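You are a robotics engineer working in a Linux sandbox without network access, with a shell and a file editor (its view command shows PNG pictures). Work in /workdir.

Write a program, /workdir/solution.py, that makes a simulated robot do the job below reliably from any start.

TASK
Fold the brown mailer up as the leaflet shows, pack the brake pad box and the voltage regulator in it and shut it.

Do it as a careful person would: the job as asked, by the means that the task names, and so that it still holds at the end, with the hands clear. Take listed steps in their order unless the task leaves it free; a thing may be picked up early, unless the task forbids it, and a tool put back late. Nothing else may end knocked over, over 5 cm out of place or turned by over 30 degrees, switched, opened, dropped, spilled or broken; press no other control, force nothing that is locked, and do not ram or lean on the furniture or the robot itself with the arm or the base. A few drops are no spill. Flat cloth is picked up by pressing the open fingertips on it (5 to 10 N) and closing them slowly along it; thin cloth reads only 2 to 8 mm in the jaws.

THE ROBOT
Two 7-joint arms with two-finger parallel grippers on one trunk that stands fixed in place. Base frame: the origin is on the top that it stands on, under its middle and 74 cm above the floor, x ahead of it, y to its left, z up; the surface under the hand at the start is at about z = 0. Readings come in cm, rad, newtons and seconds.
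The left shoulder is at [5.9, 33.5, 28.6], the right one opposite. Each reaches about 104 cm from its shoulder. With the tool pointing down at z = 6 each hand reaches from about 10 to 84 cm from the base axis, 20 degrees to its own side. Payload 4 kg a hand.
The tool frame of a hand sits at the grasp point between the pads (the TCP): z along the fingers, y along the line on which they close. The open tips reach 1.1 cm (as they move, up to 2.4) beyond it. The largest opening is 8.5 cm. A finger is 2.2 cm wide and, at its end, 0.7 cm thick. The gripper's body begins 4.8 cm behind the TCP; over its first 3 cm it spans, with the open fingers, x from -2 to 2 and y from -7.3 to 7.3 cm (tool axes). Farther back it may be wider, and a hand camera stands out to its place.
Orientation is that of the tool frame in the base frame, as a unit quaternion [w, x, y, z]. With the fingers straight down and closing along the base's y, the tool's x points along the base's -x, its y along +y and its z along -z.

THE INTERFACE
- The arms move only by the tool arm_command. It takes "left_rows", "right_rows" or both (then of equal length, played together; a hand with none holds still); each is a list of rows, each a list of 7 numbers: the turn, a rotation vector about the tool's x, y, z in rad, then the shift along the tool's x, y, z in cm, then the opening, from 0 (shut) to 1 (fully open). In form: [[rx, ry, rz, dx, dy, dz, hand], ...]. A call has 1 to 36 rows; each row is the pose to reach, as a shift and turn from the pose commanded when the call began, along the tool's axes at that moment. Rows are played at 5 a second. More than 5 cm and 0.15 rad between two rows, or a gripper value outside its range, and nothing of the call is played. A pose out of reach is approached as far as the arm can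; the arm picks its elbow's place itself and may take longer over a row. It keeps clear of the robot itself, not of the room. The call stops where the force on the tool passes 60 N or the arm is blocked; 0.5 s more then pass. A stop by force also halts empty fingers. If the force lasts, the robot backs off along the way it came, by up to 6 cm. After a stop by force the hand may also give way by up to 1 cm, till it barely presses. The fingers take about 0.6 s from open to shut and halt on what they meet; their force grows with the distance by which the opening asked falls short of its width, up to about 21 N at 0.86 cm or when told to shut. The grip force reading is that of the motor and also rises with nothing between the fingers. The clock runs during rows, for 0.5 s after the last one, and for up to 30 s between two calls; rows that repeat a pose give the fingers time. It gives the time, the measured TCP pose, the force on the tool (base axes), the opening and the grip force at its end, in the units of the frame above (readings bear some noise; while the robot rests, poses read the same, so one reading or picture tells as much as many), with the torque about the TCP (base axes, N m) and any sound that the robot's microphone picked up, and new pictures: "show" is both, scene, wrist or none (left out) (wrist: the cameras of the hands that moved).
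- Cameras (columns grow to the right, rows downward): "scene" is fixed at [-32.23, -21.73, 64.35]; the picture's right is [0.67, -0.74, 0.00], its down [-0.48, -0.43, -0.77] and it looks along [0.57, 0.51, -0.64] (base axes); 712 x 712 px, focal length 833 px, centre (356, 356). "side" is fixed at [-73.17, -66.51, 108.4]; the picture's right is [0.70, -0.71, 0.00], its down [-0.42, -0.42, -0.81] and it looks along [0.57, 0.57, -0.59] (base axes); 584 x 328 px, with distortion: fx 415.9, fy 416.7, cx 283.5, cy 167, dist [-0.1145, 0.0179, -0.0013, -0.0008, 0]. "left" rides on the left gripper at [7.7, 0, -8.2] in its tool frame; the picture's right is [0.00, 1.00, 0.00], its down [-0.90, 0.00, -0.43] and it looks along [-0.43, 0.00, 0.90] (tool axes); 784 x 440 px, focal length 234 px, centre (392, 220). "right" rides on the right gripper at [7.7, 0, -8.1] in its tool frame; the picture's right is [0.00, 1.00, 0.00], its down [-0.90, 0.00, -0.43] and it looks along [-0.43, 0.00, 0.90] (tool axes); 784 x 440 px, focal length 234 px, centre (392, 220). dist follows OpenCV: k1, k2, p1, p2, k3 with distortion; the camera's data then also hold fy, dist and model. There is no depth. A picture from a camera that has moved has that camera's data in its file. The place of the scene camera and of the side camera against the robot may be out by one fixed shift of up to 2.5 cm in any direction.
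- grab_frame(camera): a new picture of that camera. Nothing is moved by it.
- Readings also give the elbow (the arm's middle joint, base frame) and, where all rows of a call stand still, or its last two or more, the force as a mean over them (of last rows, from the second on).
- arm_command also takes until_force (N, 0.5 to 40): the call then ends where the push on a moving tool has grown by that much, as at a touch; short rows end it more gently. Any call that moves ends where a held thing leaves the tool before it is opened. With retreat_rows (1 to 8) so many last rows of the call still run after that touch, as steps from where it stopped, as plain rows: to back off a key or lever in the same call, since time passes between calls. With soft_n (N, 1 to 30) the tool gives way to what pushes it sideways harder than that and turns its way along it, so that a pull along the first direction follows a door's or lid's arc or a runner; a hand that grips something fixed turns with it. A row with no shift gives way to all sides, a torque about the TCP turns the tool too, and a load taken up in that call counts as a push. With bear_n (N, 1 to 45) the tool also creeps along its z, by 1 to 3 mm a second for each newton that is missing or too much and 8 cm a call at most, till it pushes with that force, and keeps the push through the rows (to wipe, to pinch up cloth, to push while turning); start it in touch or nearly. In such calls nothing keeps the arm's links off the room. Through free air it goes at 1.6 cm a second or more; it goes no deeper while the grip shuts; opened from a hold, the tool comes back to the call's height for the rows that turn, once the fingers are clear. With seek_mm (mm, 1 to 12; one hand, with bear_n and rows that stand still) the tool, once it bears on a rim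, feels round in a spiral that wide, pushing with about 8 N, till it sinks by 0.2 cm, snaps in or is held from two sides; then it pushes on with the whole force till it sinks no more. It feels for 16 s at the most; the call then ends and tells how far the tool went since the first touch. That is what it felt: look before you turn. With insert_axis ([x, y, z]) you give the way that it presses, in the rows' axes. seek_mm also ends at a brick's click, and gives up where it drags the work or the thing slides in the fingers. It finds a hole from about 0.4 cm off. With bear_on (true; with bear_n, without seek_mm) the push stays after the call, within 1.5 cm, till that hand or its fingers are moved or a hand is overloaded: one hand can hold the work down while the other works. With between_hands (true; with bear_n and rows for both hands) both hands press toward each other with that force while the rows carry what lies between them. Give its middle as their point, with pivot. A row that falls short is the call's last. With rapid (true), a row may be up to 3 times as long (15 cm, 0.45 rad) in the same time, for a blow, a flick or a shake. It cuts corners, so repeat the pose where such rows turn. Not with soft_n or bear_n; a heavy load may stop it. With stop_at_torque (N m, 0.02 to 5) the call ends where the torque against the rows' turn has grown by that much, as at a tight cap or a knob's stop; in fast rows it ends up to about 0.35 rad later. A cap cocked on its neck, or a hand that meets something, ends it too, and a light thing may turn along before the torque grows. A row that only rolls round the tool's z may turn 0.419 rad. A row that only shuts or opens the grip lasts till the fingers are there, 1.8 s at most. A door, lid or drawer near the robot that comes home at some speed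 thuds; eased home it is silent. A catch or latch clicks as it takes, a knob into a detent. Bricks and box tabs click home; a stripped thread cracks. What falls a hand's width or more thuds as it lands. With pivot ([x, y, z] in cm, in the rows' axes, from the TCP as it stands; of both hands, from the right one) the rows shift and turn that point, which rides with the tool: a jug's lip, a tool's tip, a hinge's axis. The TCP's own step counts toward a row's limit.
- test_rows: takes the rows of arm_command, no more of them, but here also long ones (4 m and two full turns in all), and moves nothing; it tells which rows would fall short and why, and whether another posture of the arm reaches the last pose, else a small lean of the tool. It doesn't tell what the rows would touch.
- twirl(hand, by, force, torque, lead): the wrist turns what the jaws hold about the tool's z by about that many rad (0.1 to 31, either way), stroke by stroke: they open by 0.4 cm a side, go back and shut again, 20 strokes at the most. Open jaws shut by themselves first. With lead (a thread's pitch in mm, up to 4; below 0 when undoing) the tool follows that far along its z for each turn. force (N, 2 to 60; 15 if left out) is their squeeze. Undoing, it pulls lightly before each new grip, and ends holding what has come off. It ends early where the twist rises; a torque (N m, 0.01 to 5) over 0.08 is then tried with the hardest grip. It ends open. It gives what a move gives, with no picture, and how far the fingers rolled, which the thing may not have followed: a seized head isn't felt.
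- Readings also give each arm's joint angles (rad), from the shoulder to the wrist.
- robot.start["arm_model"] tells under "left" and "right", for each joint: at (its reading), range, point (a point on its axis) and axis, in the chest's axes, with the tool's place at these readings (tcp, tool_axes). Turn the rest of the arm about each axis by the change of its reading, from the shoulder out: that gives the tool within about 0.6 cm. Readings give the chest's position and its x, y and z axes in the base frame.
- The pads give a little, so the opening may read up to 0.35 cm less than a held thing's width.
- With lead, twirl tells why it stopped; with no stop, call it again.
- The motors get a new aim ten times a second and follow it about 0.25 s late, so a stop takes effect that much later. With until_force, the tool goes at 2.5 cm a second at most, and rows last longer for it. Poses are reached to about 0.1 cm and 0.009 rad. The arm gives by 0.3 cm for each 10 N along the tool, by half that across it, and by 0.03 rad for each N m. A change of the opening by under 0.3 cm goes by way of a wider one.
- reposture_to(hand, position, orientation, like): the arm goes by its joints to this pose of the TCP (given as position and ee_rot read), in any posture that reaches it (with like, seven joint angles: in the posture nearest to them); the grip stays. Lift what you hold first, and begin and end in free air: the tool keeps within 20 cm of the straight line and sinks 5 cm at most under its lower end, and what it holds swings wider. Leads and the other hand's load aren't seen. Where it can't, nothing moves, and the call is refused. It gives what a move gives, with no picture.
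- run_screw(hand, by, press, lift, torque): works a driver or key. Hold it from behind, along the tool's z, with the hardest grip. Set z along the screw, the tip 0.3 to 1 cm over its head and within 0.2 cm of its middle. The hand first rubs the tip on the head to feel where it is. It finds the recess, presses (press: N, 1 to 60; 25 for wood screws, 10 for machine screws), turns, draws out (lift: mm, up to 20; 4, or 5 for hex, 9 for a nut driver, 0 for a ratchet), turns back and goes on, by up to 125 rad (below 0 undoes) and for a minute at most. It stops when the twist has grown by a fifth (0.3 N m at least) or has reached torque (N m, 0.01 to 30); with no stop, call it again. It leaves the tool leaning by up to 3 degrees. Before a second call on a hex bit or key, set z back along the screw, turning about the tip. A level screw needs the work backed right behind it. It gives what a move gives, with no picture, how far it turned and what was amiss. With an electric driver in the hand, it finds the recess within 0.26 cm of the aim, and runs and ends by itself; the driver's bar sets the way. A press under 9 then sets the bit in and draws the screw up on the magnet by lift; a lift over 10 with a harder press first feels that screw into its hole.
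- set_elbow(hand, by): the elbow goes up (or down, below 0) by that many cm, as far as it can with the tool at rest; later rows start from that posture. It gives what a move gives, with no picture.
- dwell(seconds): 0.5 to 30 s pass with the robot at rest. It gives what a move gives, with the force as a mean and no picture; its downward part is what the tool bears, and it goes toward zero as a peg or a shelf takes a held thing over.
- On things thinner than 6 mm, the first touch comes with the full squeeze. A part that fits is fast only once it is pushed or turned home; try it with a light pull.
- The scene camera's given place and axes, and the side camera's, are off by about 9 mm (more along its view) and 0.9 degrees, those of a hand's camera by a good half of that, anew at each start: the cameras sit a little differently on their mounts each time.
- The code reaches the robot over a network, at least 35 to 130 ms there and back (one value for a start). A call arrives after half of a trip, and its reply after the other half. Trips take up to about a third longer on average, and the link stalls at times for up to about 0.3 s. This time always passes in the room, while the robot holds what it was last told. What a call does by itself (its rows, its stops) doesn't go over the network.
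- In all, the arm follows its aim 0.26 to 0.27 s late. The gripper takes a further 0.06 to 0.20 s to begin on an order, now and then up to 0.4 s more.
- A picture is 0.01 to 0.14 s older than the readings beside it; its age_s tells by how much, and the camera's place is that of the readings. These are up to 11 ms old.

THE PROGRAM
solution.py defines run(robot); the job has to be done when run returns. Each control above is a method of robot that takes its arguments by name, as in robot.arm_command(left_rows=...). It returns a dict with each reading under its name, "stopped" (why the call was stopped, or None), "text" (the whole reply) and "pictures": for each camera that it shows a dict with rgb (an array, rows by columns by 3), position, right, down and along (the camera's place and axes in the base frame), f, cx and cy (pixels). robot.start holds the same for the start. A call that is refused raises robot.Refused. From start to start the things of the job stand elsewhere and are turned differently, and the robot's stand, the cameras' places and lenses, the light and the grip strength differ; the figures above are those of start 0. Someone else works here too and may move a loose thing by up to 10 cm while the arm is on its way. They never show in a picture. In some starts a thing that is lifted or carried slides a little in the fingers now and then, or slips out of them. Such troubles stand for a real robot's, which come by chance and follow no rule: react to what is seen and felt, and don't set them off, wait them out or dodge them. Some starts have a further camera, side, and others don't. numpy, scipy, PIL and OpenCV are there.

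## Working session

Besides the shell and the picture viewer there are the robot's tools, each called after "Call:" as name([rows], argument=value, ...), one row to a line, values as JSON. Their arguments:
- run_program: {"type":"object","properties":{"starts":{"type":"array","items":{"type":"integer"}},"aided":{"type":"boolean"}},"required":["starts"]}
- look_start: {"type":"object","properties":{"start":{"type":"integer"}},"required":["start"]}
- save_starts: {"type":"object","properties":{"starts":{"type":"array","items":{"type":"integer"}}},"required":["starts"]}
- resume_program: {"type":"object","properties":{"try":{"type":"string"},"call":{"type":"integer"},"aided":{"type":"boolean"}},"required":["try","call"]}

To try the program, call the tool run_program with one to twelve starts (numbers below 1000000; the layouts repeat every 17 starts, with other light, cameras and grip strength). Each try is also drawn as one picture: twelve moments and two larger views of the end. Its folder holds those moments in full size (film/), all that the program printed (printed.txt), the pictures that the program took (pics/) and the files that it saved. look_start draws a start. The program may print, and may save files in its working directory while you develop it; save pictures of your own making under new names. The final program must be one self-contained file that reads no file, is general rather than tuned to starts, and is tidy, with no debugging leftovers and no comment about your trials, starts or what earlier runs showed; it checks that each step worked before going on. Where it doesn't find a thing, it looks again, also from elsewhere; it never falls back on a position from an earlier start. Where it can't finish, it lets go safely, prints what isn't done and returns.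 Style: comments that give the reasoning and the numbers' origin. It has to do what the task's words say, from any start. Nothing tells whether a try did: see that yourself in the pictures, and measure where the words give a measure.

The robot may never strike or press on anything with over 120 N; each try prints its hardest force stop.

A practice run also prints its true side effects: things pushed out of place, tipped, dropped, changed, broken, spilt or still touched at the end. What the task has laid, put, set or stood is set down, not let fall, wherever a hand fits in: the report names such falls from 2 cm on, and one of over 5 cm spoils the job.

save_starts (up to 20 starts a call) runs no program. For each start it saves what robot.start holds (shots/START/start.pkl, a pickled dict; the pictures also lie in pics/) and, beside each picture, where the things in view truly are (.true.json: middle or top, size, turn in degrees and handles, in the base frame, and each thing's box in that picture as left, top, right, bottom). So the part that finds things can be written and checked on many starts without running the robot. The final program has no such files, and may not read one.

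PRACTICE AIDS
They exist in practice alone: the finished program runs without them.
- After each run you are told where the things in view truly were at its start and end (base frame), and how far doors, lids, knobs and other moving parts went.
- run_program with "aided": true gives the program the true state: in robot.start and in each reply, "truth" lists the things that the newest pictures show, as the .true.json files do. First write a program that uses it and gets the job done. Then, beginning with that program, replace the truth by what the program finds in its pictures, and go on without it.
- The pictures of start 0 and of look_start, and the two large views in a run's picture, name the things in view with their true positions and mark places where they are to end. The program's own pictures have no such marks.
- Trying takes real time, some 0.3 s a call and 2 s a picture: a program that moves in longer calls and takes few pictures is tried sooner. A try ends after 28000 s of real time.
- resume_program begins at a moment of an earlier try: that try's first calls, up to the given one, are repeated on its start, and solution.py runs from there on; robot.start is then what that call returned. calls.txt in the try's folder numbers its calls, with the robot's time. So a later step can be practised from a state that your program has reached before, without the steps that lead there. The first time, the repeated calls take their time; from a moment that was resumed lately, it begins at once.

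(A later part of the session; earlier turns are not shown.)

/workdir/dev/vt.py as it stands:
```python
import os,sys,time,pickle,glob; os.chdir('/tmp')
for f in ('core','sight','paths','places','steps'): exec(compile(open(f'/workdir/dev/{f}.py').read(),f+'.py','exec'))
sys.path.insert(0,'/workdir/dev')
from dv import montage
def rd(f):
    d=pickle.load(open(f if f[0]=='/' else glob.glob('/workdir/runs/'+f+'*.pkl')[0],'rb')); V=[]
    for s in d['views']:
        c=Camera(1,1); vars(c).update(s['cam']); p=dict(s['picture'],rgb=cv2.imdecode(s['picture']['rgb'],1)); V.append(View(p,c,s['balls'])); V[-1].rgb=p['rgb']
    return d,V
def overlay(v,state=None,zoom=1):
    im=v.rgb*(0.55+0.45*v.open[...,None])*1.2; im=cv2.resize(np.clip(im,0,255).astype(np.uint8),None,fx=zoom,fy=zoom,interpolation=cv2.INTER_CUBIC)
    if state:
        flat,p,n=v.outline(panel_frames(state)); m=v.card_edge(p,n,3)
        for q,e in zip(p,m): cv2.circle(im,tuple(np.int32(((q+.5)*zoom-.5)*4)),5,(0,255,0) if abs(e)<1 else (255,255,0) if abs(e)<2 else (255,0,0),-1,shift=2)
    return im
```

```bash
        require(bot.pose("left").gap > 0.4 * CARD, "the tuck flap has slipped out of the fingers")
        box = self.box
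        bot.move("right", box(FORK_WIDE), 0.7)
        bot.move("right", [box(fork(122, 5.5, 38, 7.1))] * 3, 1)
        loose = bot.aim["left"].moved(0.3 * box.R @ way(122), 0.8)
        bot.move("left", [loose] * 4, 1)
        bot.move("left", loose.back(8), 1)
        bot.move("left", box(PROP[:2]), 1.5)
        bot.move("left", box(PROP[2]), 0.3)
        # Each pose is repeated, as the fingers lag behind the arm.
        bot.move("right", [box(pose) for pose in CLOSING for _ in range(5)], 1)
        bot.move("right", [box(CLOSING[-1])] * 8, bear_n=10)
        bot.lift("right", 8)
        bot.move("left", box(PROP[1::-1]), 1.5)
        for hand in HANDS:
            bot.park(hand)
        self.state.update({"lid": 90, "front wall": 87})
        self.look({"lid": (20, 95)}, self.overview())

    def shut(self):
        if self.state["lid"] < SHUT:
            self.slide_to(self.places["shutting"] if self.state["lid"] < 10 else self.box)
            self.wings()
            self.close_lid()
        require(self.state["lid"] >= SHUT, "the lid has sprung open")

    # The order of work.

    def steps(self):
        """(what it is, how it is done, the creases that are in doubt if it fails), in the leaflet's order."""
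        steps = [("look at the table", self.survey, None)]
        steps += [(f"set the {item.name} aside", partial(self.set_aside, item), {}) for item in self.items]
        steps += [("fold up the back wall", self.back_wall, HALF_BENT),
                  ("fold up the front wall", self.front_wall, {"front wall": (0, 100)})]
        steps += [(f"fold in the {hand} {end} ear", partial(self.ear, hand, end), {f"{hand} {end} ear": (-50, 100)})
                  for hand in ("right", "left") for end in ("front", "back")]
        steps += [(f"roll over the {hand} side wall", partial(self.side_wall, hand),
                   {f"{hand} {part}": (0, 100) for part in SIDE_CREASES}) for hand in HANDS]
        steps += [(f"pack the {item.name}", partial(self.pack, item), {}) for item in self.items]
        return steps + [("shut the lid", self.shut, {"lid": (-35, 95), "tuck": (-30, 95)})]

    def withdraw(self):
        """Let go safely: a held item is put back, and each hand backs out along its fingers, the holding one last."""
        bot = self.bot
        for hand in sorted(HANDS, key=lambda hand: hand in self.holds):
            with suppress(Trouble, bot.io.Refused):
                gap = bot.pose(hand).gap
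                if hand in self.loads and gap > 1:
                    self.set_down(hand, self.loads[hand])
            with suppress(Trouble, bot.io.Refused):
                if bot.aim[hand].p[2] < CRUISE - 0.5:
                    self.let_go(hand, min(OPEN, gap + 1.5) if gap > 0.4 * CARD else 0, 7)
            with suppress(Trouble, bot.io.Refused):
                bot.park(hand)
        self.holds, self.loads = {}, {}

    def attempt(self, name, step, doubts):
        """Do a step. If it fails, let go, see how things stand, and do it again from there."""
        for again in range(TRIES):
            try:
                if again and doubts is not None:
                    self.look(doubts, self.overview())
                step()
                return True
            except (Trouble, self.bot.io.Refused) as trouble:
                print(f"Trying to {name}: {trouble}")
                self.withdraw()
        return False


def run(robot):
    job = Job(robot)
    steps = job.steps()
    while steps and job.attempt(*steps[0]):
        steps.pop(0)
    print("Not done: " + "; ".join(step[0] for step in steps) if steps else "The mailer is folded, packed and shut.")
EOF
python3 - <<'EOF'
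from ed import *
sub('steps','''SHUT = 72
''','''SHUT = 72
# The angles to which the creases spring back. The ears are bent outward as they scrape past the side flaps.
BACK_STANDING = {"back wall": 82, "lid": -19, "tuck": 4, "left back ear": -29, "right back ear": -29}
FRONT_STANDING = {"front wall": 90, "left front ear": -40, "right front ear": -40}
SIDE_CREASES, SIDE_SPRUNG = ("outer wall", "wall top", "inner wall"), (52, 45, 60)
# The angles within which they lie if the hand loses the lid while raising it.
HALF_BENT = {"back wall": (0, 100), "lid": (-25, 20), "tuck": (-10, 70)}
''')
sub('core','from functools import partial','from functools import partial\nfrom itertools import pairwise','WRIST = 31\n','WRIST = 31\nGIVE = 0.055\n')
swap('dbg','def fit_outline(*a','Job.look=_look','''SEEN=[]
def fit_outline(*a,_f=fit_outline):
    out=_f(*a); QUAL.append(round(float(out[1]),2)); SEEN.append(out); return out
def _look(self,ranges=(),views=None,_f=Job.look):
    before=dict(self.state); QUAL.clear(); SEEN.clear(); SAVED[:]=SAVED[-len(views):] if views else []; t0=_time.time()
    try: _f(self,ranges,views)
    finally: dump('look',state=before,ranges=dict(ranges))
    t=true_dict(); seen=max(SEEN,key=lambda a:a[1])[0]
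    s=f"  {CALLS[0]} LOOK q{QUAL} {seen['x']:.1f} {seen['y']:.1f} {seen['yaw']:.0f} "+' '.join(f'{ABBR[k]}={seen[k]:.0f}' for k in ranges)
    if t:
        s+=' ERR '+' '.join(f"{seen[k]-t[k]:.2f}" for k in ('x','y','yaw'))+' '+' '.join(f'{ABBR[k]}{seen[k]-t[k]:+.0f}' for k in CREASES if abs(seen[k]-t[k])>(3 if k in ranges else 9))
    log(s)
''')
sub('dbg',"'leaflet',f(self.leaflet),'work',f(self.work),[f(i.place)+'>'+f(i.spot) for i in self.items])","'stands',*map(f,self.site.stands),'places',*dict.fromkeys(map(f,self.places.values())),self.dodge,*[f(i.place)+'>'+f(i.spot)+i.hand[0] for i in self.items])",
"if isinstance(a,(Pose,Place,Camera)): return (type(a).__name__,dict(vars(a)))","if isinstance(a,(Pose,Place,Camera,Site,Arm)): return (type(a).__name__,plain(dict(vars(a))))",
"in('Pose','Place','Camera','Item')","in('Pose','Place','Camera','Item','Site','Arm')","pickle.loads(base64.b64decode(FROM))","pickle.loads(__import__('zlib').decompress(base64.b64decode(FROM)))","P=self.bot.pose('right'); dump","P=self.bot.pose(item.hand); dump")
s=open('B').read().replace("b64encode(open(","b64encode(__import__('zlib').compress(open(").replace(".read())!r}",".read()))!r}"); open('B','w').write(s)
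sub('places',"self.room = np.min([np.linalg.norm(points - ball[:3], axis=-1) - ball[3] - 1 for ball in TRUNK], 0)","self.room = np.min([np.linalg.norm(points - ball[:3], axis=-1) - ball[3] - 1 for ball in TRUNK], 0)")
s=open('L').read().replace("or 'out of reach' in l","or 'out of reach' in l or 'leant' in l or 'maile [' in l").replace("'PRINT','END',","'PRINT',"); open('L','w').write(s)
EOF
cat > t6.py <<'EOF'
exec(open('/workdir/dev/vt.py').read())
import types
F=lambda P:f'({P.x:.0f} {P.y:.0f} {P.yaw:.0f})'
for f in sorted(sum([glob.glob(f'/workdir/runs/{r}/survey*.pkl') for r in sys.argv[1:]],[])):
    d,V=rd(f); s=int(f.split('start')[1].split('/')[0])
    J=Job(types.SimpleNamespace(start=pickle.load(open(f'/workdir/shots/{s%17}/start.pkl','rb'))))
    J.state.update({k:d['truth'][k] for k in('x','y','yaw')}); lf=find_stand(V[1:],J.box.y)[1]; t0=time.time()
    J.site=Site(V,[lf,Place(32.75,{0:-47,4:-47,2:-22}.get(s%17,-52),0)],J.bot.arm)
    for i in J.items: q=d['things'][i.name]; i.place=Place(*q['centre'][:2],q['yaw'])
    J.plan(); print(s,F(J.box),F(J.catching_place()),'|',*dict.fromkeys(map(F,J.places.values())),J.dodge,*[F(i.place)+J.nearer_hand(i)[0]+F(i.spot)+i.hand[0] for i in J.items],round(time.time()-t0))
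    if s==2: cv2.imwrite('/tmp/v.png',np.uint8(J.site.taken[::-1,::-1]*200))
EOF
echo 'TRIES=3' > x2.py; python3 t6.py '050*'
```

```text
10 (12 16 17) (52 -24 52) | (11 18 0) (28 18 0) (28 16 5) (29 16 5) (60 -21 -5) (66 -18 -5) 0 (30 -3 85)r(62 -22 0)r (25 42 49)l(57 -14 30)r 8
12 (12 17 -23) (6 -19 -93) | (11 18 0) (28 18 0) (4 -15 -70) (4 -52 -65) (10 -55 -85) 0 (29 -4 29)r(73 -22 0)r (34 36 81)l(30 -28 -45)r 8
13 (9 18 10) (49 -22 40) | (11 18 0) (28 18 0) (60 -21 -5) (64 -18 -5) 0 (34 -3 -90)r(65 -14 0)r (27 36 -18)l(53 -18 30)r 8
14 (6 16 -8) (46 56 62) | (11 18 0) (28 18 0) (60 -17 -5) 0 (30 0 14)r(60 -12 0)r (21 41 147)l(49 -20 25)r 8
15 (10 16 8) (50 52 68) | (11 18 0) (28 18 0) (4 39 -30) (44 74 -10) 0 (24 -5 -17)r(64 7 -87)l (21 40 -83)l(42 68 -83)l 8
16 (8 16 14) (48 -24 49) | (11 18 0) (28 18 0) (60 -19 -5) 0 (27 -2 12)r(63 -8 0)r (22 37 -36)l(55 -16 0)r 8
17 (8 16 15) (48 56 80) | (11 18 0) (28 18 0) (62 -21 -5) (72 -13 -5) (70 -18 0) 0 (32 4 8)r(70 -12 0)r (26 47 -15)l(67 0 70)r 8
18 (14 13 11) (54 53 81) | (11 18 0) (28 18 0) (62 -20 -5) (68 -18 -5) (68 -19 -5) 0 (29 -4 -26)r(62 -16 0)r (32 39 150)l(66 -2 60)r 8
2 (16 54 5) (51 76 130) | (20 36 60) (31 34 0) (33 34 10) (32 34 -10) (32 34 0) (60 -18 -5) (74 -51 -25) (74 7 15) 30 (30 29 98)r(34 4 -5)r (29 73 155)l(29 76 155)l 8
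25 (10 17 26) (50 -23 51) | (11 18 0) (28 18 0) (60 -18 -5) 0 (32 -1 85)r(60 -20 0)r (31 38 -52)l(58 -12 0)r 7
28 (14 16 25) (5 47 95) | (11 18 0) (28 18 0) (62 -19 -5) (66 -18 -5) (66 -19 -5) 0 (34 -12 97)r(65 -20 0)r (26 38 170)l(60 -10 30)r 8
3 (14 16 -19) (5 -24 -89) | (11 18 0) (28 18 0) (28 -21 -10) (8 -51 -10) (28 -61 -10) 0 (20 -4 72)r(70 -22 0)r (41 39 47)l(30 -26 45)r 8
```

```bash
cd /workdir/dev; wc -l core.py sight.py paths.py places.py steps.py dbg.py; cat core.py
```

```text
  339 core.py
  337 sight.py
  202 paths.py
  113 places.py
  731 steps.py
  137 dbg.py
 1859 total
import re
from contextlib import suppress
from dataclasses import dataclass, replace
from functools import partial
from itertools import pairwise

import cv2
import numpy as np
from scipy import ndimage
from scipy.spatial.distance import cdist
from scipy.spatial.transform import Rotation as Rot

HANDS = ("left", "right")
OTHER = {"left": "right", "right": "left"}
EX, EY, EZ = np.eye(3)
rad = np.radians


def vec(*v):
    return np.array(v, float)


def unit(v):
    return np.asarray(v, float) / np.linalg.norm(v)


def turn(axis, degrees):
    return Rot.from_rotvec(np.asarray(axis, float) * rad(degrees)).as_matrix()


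def rotvec(R):
    return Rot.from_matrix(R).as_rotvec()


def sin(degrees):
    return np.sin(rad(degrees))


def cos(degrees):
    return np.cos(rad(degrees))


def down(camera_side):
    """Tool axes with the fingers straight down and the hand camera on the given side."""
    x = unit(camera_side)
    return np.column_stack([x, np.cross(-EZ, x), -EZ])


OPEN = 8.5
FINGER = 1.1
WRIST = 31
GIVE = 0.055
CRUISE = 24
PARK = {"left": vec(34, 48, CRUISE), "right": vec(33, -10, CRUISE)}


def tip_length(gap):
    return np.sqrt(5.715 ** 2 - (gap / 2 - 0.62) ** 2) - 3.29


class Pose:
    def __init__(self, p, R, gap):
        self.p, self.R, self.gap = np.asarray(p, float), R, gap

    def moved(self, shift=0, gap=None):
        return Pose(self.p + shift, self.R, self.gap if gap is None else gap)

    def distance(self, other):
        return np.linalg.norm(self.p - other.p) + 5 * np.linalg.norm(self.R - other.R)

    def back(self, by):
        """Drawn back along the fingers."""
        return self.moved(-by * self.R[:, 2])

    def lifted(self, height=CRUISE):
        return self.moved(EZ * max(0, height - self.p[2]))


def tip_at(point, R, gap, offset=(0, 0, 0)):
    """Pose that has the point `offset` from the middle between the fingertips at `point`."""
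    return Pose(np.asarray(point, float) - offset - R[:, 2] * tip_length(gap), R, gap)


class Place:
    def __init__(self, x, y, yaw):
        self.x, self.y, self.yaw = x, y, yaw
        self.o, self.R = vec(x, y, 0), turn(EZ, yaw)

    def __call__(self, a):
        if isinstance(a, Pose):
            return Pose(self.o + self.R @ a.p, self.R @ a.R, a.gap)
        if isinstance(a, (list, tuple)):
            return [self(b) for b in a]
        return self.o + np.asarray(a, float) @ self.R.T

    def local(self, a):
        if isinstance(a, Pose):
            return Pose(self.R.T @ (a.p - self.o), self.R.T @ a.R, a.gap)
        return (np.asarray(a, float) - self.o) @ self.R

    def distance(self, other):
        """A degree counts as 0.2 cm, its arc at the mailer's corners."""
        return np.linalg.norm(self.o - other.o) + 0.2 * abs(self.yaw - other.yaw)

    def towards(self, other, share):
        return Place(*(self.o + share * (other.o - self.o))[:2], self.yaw + share * (other.yaw - self.yaw))


def between(start, poses, step=4.0, twist=0.14):
    out = []
    for end in poses:
        v = rotvec(start.R.T @ end.R)
        n = int(np.ceil(max(1, np.linalg.norm(end.p - start.p) / step, np.linalg.norm(v) / twist,
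                            abs(end.gap - start.gap) / min(2.5, 2 * step))))
        for t in np.arange(1, n + 1) / n:
            out.append(Pose(start.p + t * (end.p - start.p), start.R @ Rot.from_rotvec(t * v).as_matrix(),
                            start.gap + t * (end.gap - start.gap)))
        start = end
    return out


class Arm:
    def __init__(self, model, chest):
        self.at, self.limits = np.array(model["at"]), np.array(model["range"])
        self.points = np.array(model["point"]) + chest
        self.axes = np.array([unit(a) for a in model["axis"]])
        self.tcp = np.array(model["tcp"]) + chest
        self.tool = Rot.from_matrix(np.array(model["tool_axes"]).T).as_matrix()
        self.K = np.array([np.cross(np.eye(3), a) for a in self.axes])

    def reach(self, poses, shifts=np.zeros((1, 3))):
        """For each of the shifts, how far the wrist stays inside the 25 to 71.5 cm from the shoulder that the elbow allows."""
        spans = cdist(self.points[1] - shifts, np.reshape([pose.back(WRIST).p for pose in poses], (-1, 3)))
        return np.minimum(spans - 25, 71.5 - spans).min(1, initial=20)

    def forward(self, q):
        """q: (n, 7)"""
        n = len(q)
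        R, t = np.tile(np.eye(3), (n, 1, 1)), np.zeros((n, 3))
        points, axes = np.empty((n, 7, 3)), np.empty((n, 7, 3))
        for j, K in enumerate(self.K):
            points[:, j], axes[:, j] = R @ self.points[j] + t, R @ self.axes[j]
            a = (q[:, j] - self.at[j])[:, None, None]
            R = R @ (np.eye(3) + np.sin(a) * K + (1 - np.cos(a)) * (K @ K))
            t = points[:, j] - R @ self.points[j]
        return R @ self.tcp + t, R @ self.tool, points, axes

    def solve(self, q, p, R, rounds):
        lo, hi = self.limits.T
        for _ in range(rounds):
            at, axes_now, points, axes = self.forward(q)
            miss = np.hstack([(p - at) / 30, rotvec(R @ axes_now.transpose(0, 2, 1))])
            J = np.concatenate([np.cross(axes, at[:, None] - points) / 30, axes], 2).transpose(0, 2, 1)
            inverse = J.transpose(0, 2, 1) @ np.linalg.inv(J @ J.transpose(0, 2, 1) + 1e-4 * np.eye(6))
            wish = 0.3 * (np.maximum(0, lo + 0.4 - q) - np.maximum(0, q - hi + 0.4))
            wish[:, 2] -= 0.05 * q[:, 2]
            dq = (inverse @ (miss[..., None] - J @ wish[..., None]))[..., 0] + wish
            q = np.clip(q + dq / np.maximum(1, np.abs(dq).max(1, keepdims=True) / 0.4), lo, hi)
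        return q, np.linalg.norm(miss, axis=1)

    def postures(self, poses, q=None):
        """Joint paths along the poses, from `q` or several windings of the wrist, with their room to the limits."""
        path = [poses[0]] + between(poses[0], poses[1:], 3.0, 0.15)
        if q is None:
            w = path[0].back(WRIST).p - self.points[1]
            q1 = np.arctan2(w[1], w[0]) * self.axes[0, 2]
            q = [[q1, 0.5, 0, 1.9, a, b, c] for a in (-1.8, 0, 1.8) for b in (-0.7, 0.7) for c in (-2.2, 0, 2.2)]
            q, miss = self.solve(np.array(q), path[0].p, path[0].R, 40)
        track, room = [], np.full(len(q), 1.0)
        for pose in path:
            q, miss = self.solve(q, pose.p, pose.R, 4)
            gap = np.minimum(q - self.limits[:, 0], self.limits[:, 1] - q) * [1, 1, 1, 3, 1, 1, 1]
            room = np.minimum(room, gap.min(1) - 20 * miss)
            track.append(q)
        return np.array(track).transpose(1, 0, 2), room


def chain(a, b, radius, n):
    """Balls (x, y, z, r) along a line."""
    return np.column_stack([np.linspace(a, b, n), np.full(n, radius)])


def hand_balls(pose):
    """The gripper, its cameras and the wrist as balls."""
    half, tip = pose.gap / 2, tip_length(pose.gap)
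    knuckle = (5.4 + 0.26 * half, -6 - 0.26 * half)
    quarter = np.vstack([chain((0.7, half + 0.4, tip - 0.4), (0.7, half + 0.8, tip - 3.4), 0.42, 6),
                         chain((0.7, half + 2.3, tip - 4), (0.7, *knuckle), 0.85, 6),
                         chain((1.2, half + 0.8, tip - 4.8), (1.2, 1.3, -7.5), 0.75, 5),
                         chain((0.7, *knuckle), (0.7, 3.2, -8), 0.85, 3)])
    balls = np.vstack([quarter * [x, y, 1, 1] for x in (1, -1) for y in (1, -1)]
                      + [chain((6, -3, -15.4), (6, 3, -15.4), 2.0, 4), chain((-4, 0, -8.8), (-4, 0, -11.2), 1.6, 3),
                         chain((4, 0, -11.5), (8.6, 0, -9.4), 1.9, 3), chain((0, 0, -11), (0, 0, -27), 3.9, 8),
                         [(0, 0, -WRIST, 4.7)]])
    return np.column_stack([balls[:, :3] @ pose.R.T + pose.p, balls[:, 3]])


# The robot's fixed parts: the arms' two feet, and the mast with its foot and bracket.
TRUNK = np.vstack([chain((6, 33.3, 2), (6, 33.3, 29), 4.7, 12), chain((6, -33.3, 2), (6, -33.3, 29), 4.7, 12),
                   chain((0, 0, 3), (0, 0, 9), 5.5, 3), chain((-8, 0, 14), (3.5, 0, 14), 3.5, 6),
                   chain((-3, 0, 16), (-17, 0, 75), 2.6, 40)])


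class Trouble(Exception):
    """A step did not go as planned."""


def require(condition, otherwise):
    if not condition:
        raise Trouble(otherwise)


class Robot:
    """Moves the hands along poses in the base frame; `aim` is the pose that each hand was last told."""

    def __init__(self, robot):
        self.io, self.now = robot, robot.start
        self.arm = {h: Arm(robot.start["arm_model"][h], robot.start["chest position"]) for h in HANDS}
        self.aim = {h: self.pose(h) for h in HANDS}
        self.clicks = 0

    def pose(self, hand):
        w, x, y, z = self.now[hand + "_ee_rot"]
        return Pose(self.now[hand + "_position"], Rot.from_quat([x, y, z, w]).as_matrix(),
                    float(np.clip(self.now[hand + "_gripper_width"], 0, OPEN)))

    def joints(self, hand):
        return np.array(self.now[hand + "_joint angles"])

    def force(self, hand):
        return np.array(self.now.get(hand + "_mean force", self.now[hand + "_ft_force"]))

    def balls(self, hand):
        """The whole arm as it stands."""
        joints = self.arm[hand].forward(self.joints(hand)[None])[2][0]
        return np.vstack([hand_balls(self.pose(hand)), chain(joints[1], joints[3], 6, 14),
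                          chain(joints[3], joints[5], 5, 12)])

    def rows(self, hand, path):
        a = self.aim[hand]
        return [[*map(float, rotvec(a.R.T @ b.R)), *map(float, a.R.T @ (b.p - a.p)),
                 float(np.clip(b.gap / OPEN, 0, 1))] for b in path]

    def play(self, paths, **options):
        """One call. Gives the number of rows that were begun."""
        self.now = self.io.arm_command(**{h + "_rows": self.rows(h, p) for h, p in paths.items()}, **options)
        self.clicks += "click" in str(self.now.get("heard"))
        stopped = self.now["stopped"]
        row = re.search(r"row (\d+)", stopped or "")
        for hand, path in paths.items():
            begun = min(len(path), int(row.group(1))) if row else len(path)
            got, last = self.pose(hand), path[begun - 1]
            if stopped and "now the measured" in stopped:
                last = got.moved(gap=last.gap)
            elif stopped:
                passed = between(self.aim[hand], path[:begun], 0.03)
                last = min(passed, key=got.distance)
                if np.linalg.norm(last.p - got.p) > 0.3:
                    last = got.moved(gap=last.gap)
            elif "bear_n" in options:
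                last = got.moved(gap=last.gap)
            elif np.linalg.norm(last.p - got.p) > 0.25 and np.linalg.norm(self.force(hand)) < 2:
                last = Pose(got.p, last.R, last.gap)
            self.aim[hand] = last
        return begun

    def move_both(self, goals, step=4.0, twist=0.14, holding=False, **options):
        """Each hand goes through its poses. False if a touch that was asked for ended the move."""
        paths = {h: between(self.aim[h], g, step, twist) for h, g in goals.items()}
        while True:
            n = min(36, max(map(len, paths.values())))
            begun = self.play({h: (p + p[-1:] * n)[:n] for h, p in paths.items()}, **options)
            stopped = self.now["stopped"] or ""
            if "as was asked" in stopped:
                return False
            # Card that slides between the pads as it folds also reads as a lost hold; that is no trouble.
            if stopped and (holding or "left the tool" not in stopped):
                raise Trouble(stopped)
            for hand, path in paths.items():
                if "out of reach" in self.now["text"] and self.pose(hand).distance(path[:begun][-1]) > 1.5:
                    self.aim[hand] = self.pose(hand).moved(gap=self.aim[hand].gap)
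                    raise Trouble(f"the {hand} arm does not reach its pose")
            done = begun - bool(stopped)
            paths = {h: between(self.aim[h], p[done:]) for h, p in paths.items() if p[done:]}
            if not paths:
                return True

    def move(self, hand, poses, step=4.0, twist=0.14, **options):
        return self.move_both({hand: poses if isinstance(poses, list) else [poses]}, step, twist, **options)

    def shift(self, hand, by, step=4.0, gap=None, **options):
        return self.move(hand, self.aim[hand].moved(by, gap), step, **options)

    def lift(self, hand, by):
        """Rise from a press. The robot's aim lay below the reading by an unknown amount, so it is read anew."""
        self.shift(hand, by * EZ, 1.0)
        self.aim[hand] = Pose(self.pose(hand).p, self.aim[hand].R, self.aim[hand].gap)

    def parked(self, hand, a):
        """Poses at the hand's resting place that follow well on `a`: swung round the shoulder, upright or not."""
        was, then = (p - self.arm[hand].points[1] for p in (a.back(WRIST).p, PARK[hand]))
        swing = turn(EZ, np.degrees(np.arctan2(then[1], then[0]) - np.arctan2(was[1], was[0])))
        upright = Rot.align_vectors([-EZ], [a.R[:, 2]])[0].as_matrix() @ a.R
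        return [Pose(PARK[hand], R, a.gap) for R in (swing @ upright, a.R, swing @ a.R)]

    def park(self, hand, gap=None):
        a = self.aim[hand]
        if np.linalg.norm(a.p - PARK[hand]) < 1 and gap in (None, a.gap):
            return
        require(np.linalg.norm(self.aim[OTHER[hand]].p - PARK[hand]) > 18, "the other hand is in the way")
        ways = [[a.lifted(z), home] for z in (CRUISE, 14) for home in self.parked(hand, a)]
        up, home = max(ways, key=lambda way: min(0.03, self.arm[hand].postures([a] + way, self.joints(hand)[None])[1][0]))
        self.move(hand, [up, home.moved(gap=gap)])

    def ways(self, hand, poses):
        """Ways from the resting place through the poses, the best first: (room to the limits, home, joints there)."""
        found = []
        for home in self.parked(hand, poses[0]):
            track, room = self.arm[hand].postures([home] + poses)
            cost = (-np.minimum(room, 0.35) + 0.01 * np.abs(track[:, 0] - self.joints(hand)).sum(1)
                    + 0.01 * np.abs(np.diff(track, axis=1)).sum((1, 2)) + 0.1 * np.abs(track[:, :, 2]).max(1))
            best = np.argmin(cost)
            found.append((cost[best], room[best], home, track[best, 0]))
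        return [way[1:] for way in sorted(found, key=lambda way: way[0])]

    def travel(self, hand, poses):
        """Go through free air to the first of the poses, in a posture that reaches them all."""
        first, over = poses[0], poses[0].lifted()
        self.park(hand, first.gap)
        for _, home, joints in self.ways(hand, [over] + poses):
            x, y, z, w = Rot.from_matrix(home.R).as_quat()
            try:
                self.now = self.io.reposture_to(hand=hand, position=home.p.tolist(), orientation=[w, x, y, z],
                                                like=joints.tolist())
            except self.io.Refused:
                continue
            self.aim[hand] = self.pose(hand).moved(gap=home.gap) if self.now["stopped"] else home
            break
        self.move(hand, [over, first])
```

```bash
cd /workdir/dev; cat places.py; cat t6.py
```

```text
# ---------------------------------------------------------------------------------------------------------------
# Choosing where on the table to work.

@dataclass
class Stage:
    """A part of the job that is done at one place: the outlines that lie on the table, and the hands' widest poses."""
    outlines: list
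    left: list = ()
    right: list = ()


def lying(*raised):
    """The outlines of the panels but for those with one of these words in their names."""
    return [panel.corners for name, panel in PANELS.items() if not any(word in name for word in raised)]


def oblong(start, end, half_width):
    return np.array([(start, -half_width, 0), (end, -half_width, 0), (end, half_width, 0), (start, half_width, 0)])


CATCHING = Stage(lying(), [TUCK_FLAP.edge(0, 3)], [leaning_hold(14.5), leaning_hold(14.5).lifted()])
LIFTING = Stage(lying("tuck"), [tuck_from_above(TUCK_FLAP, 0, 0, 70), tuck_from_above(TUCK_FLAP, 74, 74, 100)],
                [leaning_hold(-1, 20)])
BACK_UP = lying("tuck", "lid", "wing", "back")
BOX = [oblong(-HALF_X - CARD, HALF_X + CARD, HALF_Y + CARD)]
FRONT = Stage(BACK_UP, [FLOOR_HOLD["left"][0]], [FRONT_FLAP.edge(0, 1, yaw=0), wall_grip(-5.5).lifted()])
SHUTTING = Stage(BOX, lid_work(1)[::4],
                 [tuck_from_side(-1, 62, gap=5.5).back(8), *lid_work(-1)[::4], FORK_WIDE.lifted(), CLOSING[-1]])


def doubling_stage(dodge):
    return Stage(BACK_UP, [tuck_from_above(TUCK_FLAP, *a, 104 - dodge / 3) for a in ((132, 132), (162, 111))],
                 [leaning_hold(-1, 33, dodge), presser(128, 0.7 * dodge), presser(184, 0.7 * dodge)])


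def side_stage(hand, poses):
    work = {hand: poses, OTHER[hand]: [FLOOR_HOLD[OTHER[hand]][0]]}
    return Stage(lying("tuck", "lid", "wing", "back", "front"), work["left"] + [INNER_HOLD[0]],
                 work["right"] + [wall_grip(-5.5).lifted()])


def ear_stage(hand):
    return side_stage(hand, [ear_paths(SIDE[hand], end, -29)[0][1] for end in (1, -1)])


def rolling_stage(hand):
    flap = SIDE_FLAPS[hand]
    return side_stage(hand, [flap.edge(0, 1), *rising_path(flap)[::3], *(astride(SIDE[hand], *a) for a in ROLL[3::4])])


def packing_stage(hand, pose):
    return Stage(BOX, **{hand: [pose, pose.moved(14 * EZ)]})


def waiting_stage(hands):
    """An item lies there with room for the open fingers on both sides."""
    return Stage([oblong(-5, 5, 3.3)], **{hand: [item_grip(OPEN), item_grip(OPEN).lifted(14)] for hand in hands})


class Site:
    """The surroundings: a map of what lies on the table, and the room that the hands have above it."""
    CELL, VOXEL = 0.25, 2.0
    CORNER = vec(-16, -60, 0)

    def __init__(self, views, stands, arms):
        self.stands, self.arms = stands, arms
        xs, ys = (self.CORNER[0], 74), (self.CORNER[1], 100)
        self.taken = np.float32(clutter(views, grid(xs, ys, self.CELL, CARD)))
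        points = np.stack([grid(xs, ys, self.VOXEL, z) for z in np.arange(0, 60, self.VOXEL)], 2)
        self.room = np.min([np.linalg.norm(points - ball[:3], axis=-1) - ball[3] - 1 for ball in TRUNK], 0)
        for stand in stands:
            # A stand-up card is 42 cm wide, 19 deep and 27 high, and leans back by 28 degrees.
            x, y, z = np.moveaxis(stand.local(points), -1, 0)
            self.room = np.minimum(self.room, np.max([z * sin(28) - (x - 1) * cos(28), abs(y) - 22, z - 27], 0))
            self.mark(stand([oblong(0, 20, 21)]), 1)

    def draw(self, image, corner, outlines, border, value):
        for outline in outlines:
            cells = [np.int32(np.round((outline - corner)[:, 1::-1] / self.CELL))]
            cv2.fillPoly(image, cells, value)
            cv2.polylines(image, cells, True, value, int(2 * border / self.CELL))
        return image

    def mark(self, outlines, border, value=1):
        self.draw(self.taken, self.CORNER, outlines, border, value)

    def clearance(self, poses, shifts=np.zeros((1, 3))):
        """The least room, for each of the shifts, between a hand at these poses and what stands around."""
        balls = np.vstack([hand_balls(pose) for pose in poses])
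        cells = (balls[:, :3] + shifts[:, None] - self.CORNER) / self.VOXEL
        return (ndimage.map_coordinates(self.room, cells.T, order=1, mode="nearest").T - balls[:, 3]).min(1)

    def best_place(self, wish, stage):
        """The place nearest to `wish` where the stage lies on bare table, within reach and with room for the hands."""
        moves = grid((round(5 - wish.x), 41), (-40, 41), 1, 0).reshape(-1, 3)
        spots, best = wish.o + moves, (np.inf, wish)
        for swing in sorted(range(-70, 71, 5), key=abs):
            turned = Place(0, 0, wish.yaw + swing)
            shape = self.draw(np.zeros((241, 241), np.float32), -120 * self.CELL, turned(stage.outlines), 0.75, 1)
            covered = sample(mean_under(self.taken, shape), (spots - self.CORNER)[:, 1::-1] / self.CELL)
            # In cm of detour: moving at all counts 10, a square cm of clutter 4, a cm too little room 12, or reach 40.
            cost = np.linalg.norm(moves, axis=1) + 0.2 * abs(swing) + 4 * covered * self.CELL ** 2
            cost += 10 * (moves.any(1) | (swing != 0))
            for hand in HANDS:
                cost += 40 * np.maximum(0, -self.arms[hand].reach(turned(getattr(stage, hand)), spots))
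            hopeful = cost < min(best[0], cost.min() + 60)
            if hopeful.any():
                room = self.clearance(turned([*stage.left, *stage.right]), spots[hopeful])
                cost = cost[hopeful] + 12 * np.maximum(0, 0.3 - room)
                best = min(best, (cost.min(), Place(*spots[hopeful][cost.argmin(), :2], turned.yaw)), key=lambda b: b[0])
        return best
exec(open('/workdir/dev/vt.py').read())
import types
F=lambda P:f'({P.x:.0f} {P.y:.0f} {P.yaw:.0f})'
for f in sorted(sum([glob.glob(f'/workdir/runs/{r}/survey*.pkl') for r in sys.argv[1:]],[])):
    d,V=rd(f); s=int(f.split('start')[1].split('/')[0])
    J=Job(types.SimpleNamespace(start=pickle.load(open(f'/workdir/shots/{s%17}/start.pkl','rb'))))
    J.state.update({k:d['truth'][k] for k in('x','y','yaw')}); lf=find_stand(V[1:],J.box.y)[1]; t0=time.time()
    J.site=Site(V,[lf,Place(32.75,{0:-47,4:-47,2:-22}.get(s%17,-52),0)],J.bot.arm)
    for i in J.items: q=d['things'][i.name]; i.place=Place(*q['centre'][:2],q['yaw'])
    J.plan(); print(s,F(J.box),F(J.catching_place()),'|',*dict.fromkeys(map(F,J.places.values())),J.dodge,*[F(i.place)+J.nearer_hand(i)[0]+F(i.spot)+i.hand[0] for i in J.items],round(time.time()-t0))
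    if s==2: cv2.imwrite('/tmp/v.png',np.uint8(J.site.taken[::-1,::-1]*200))
```

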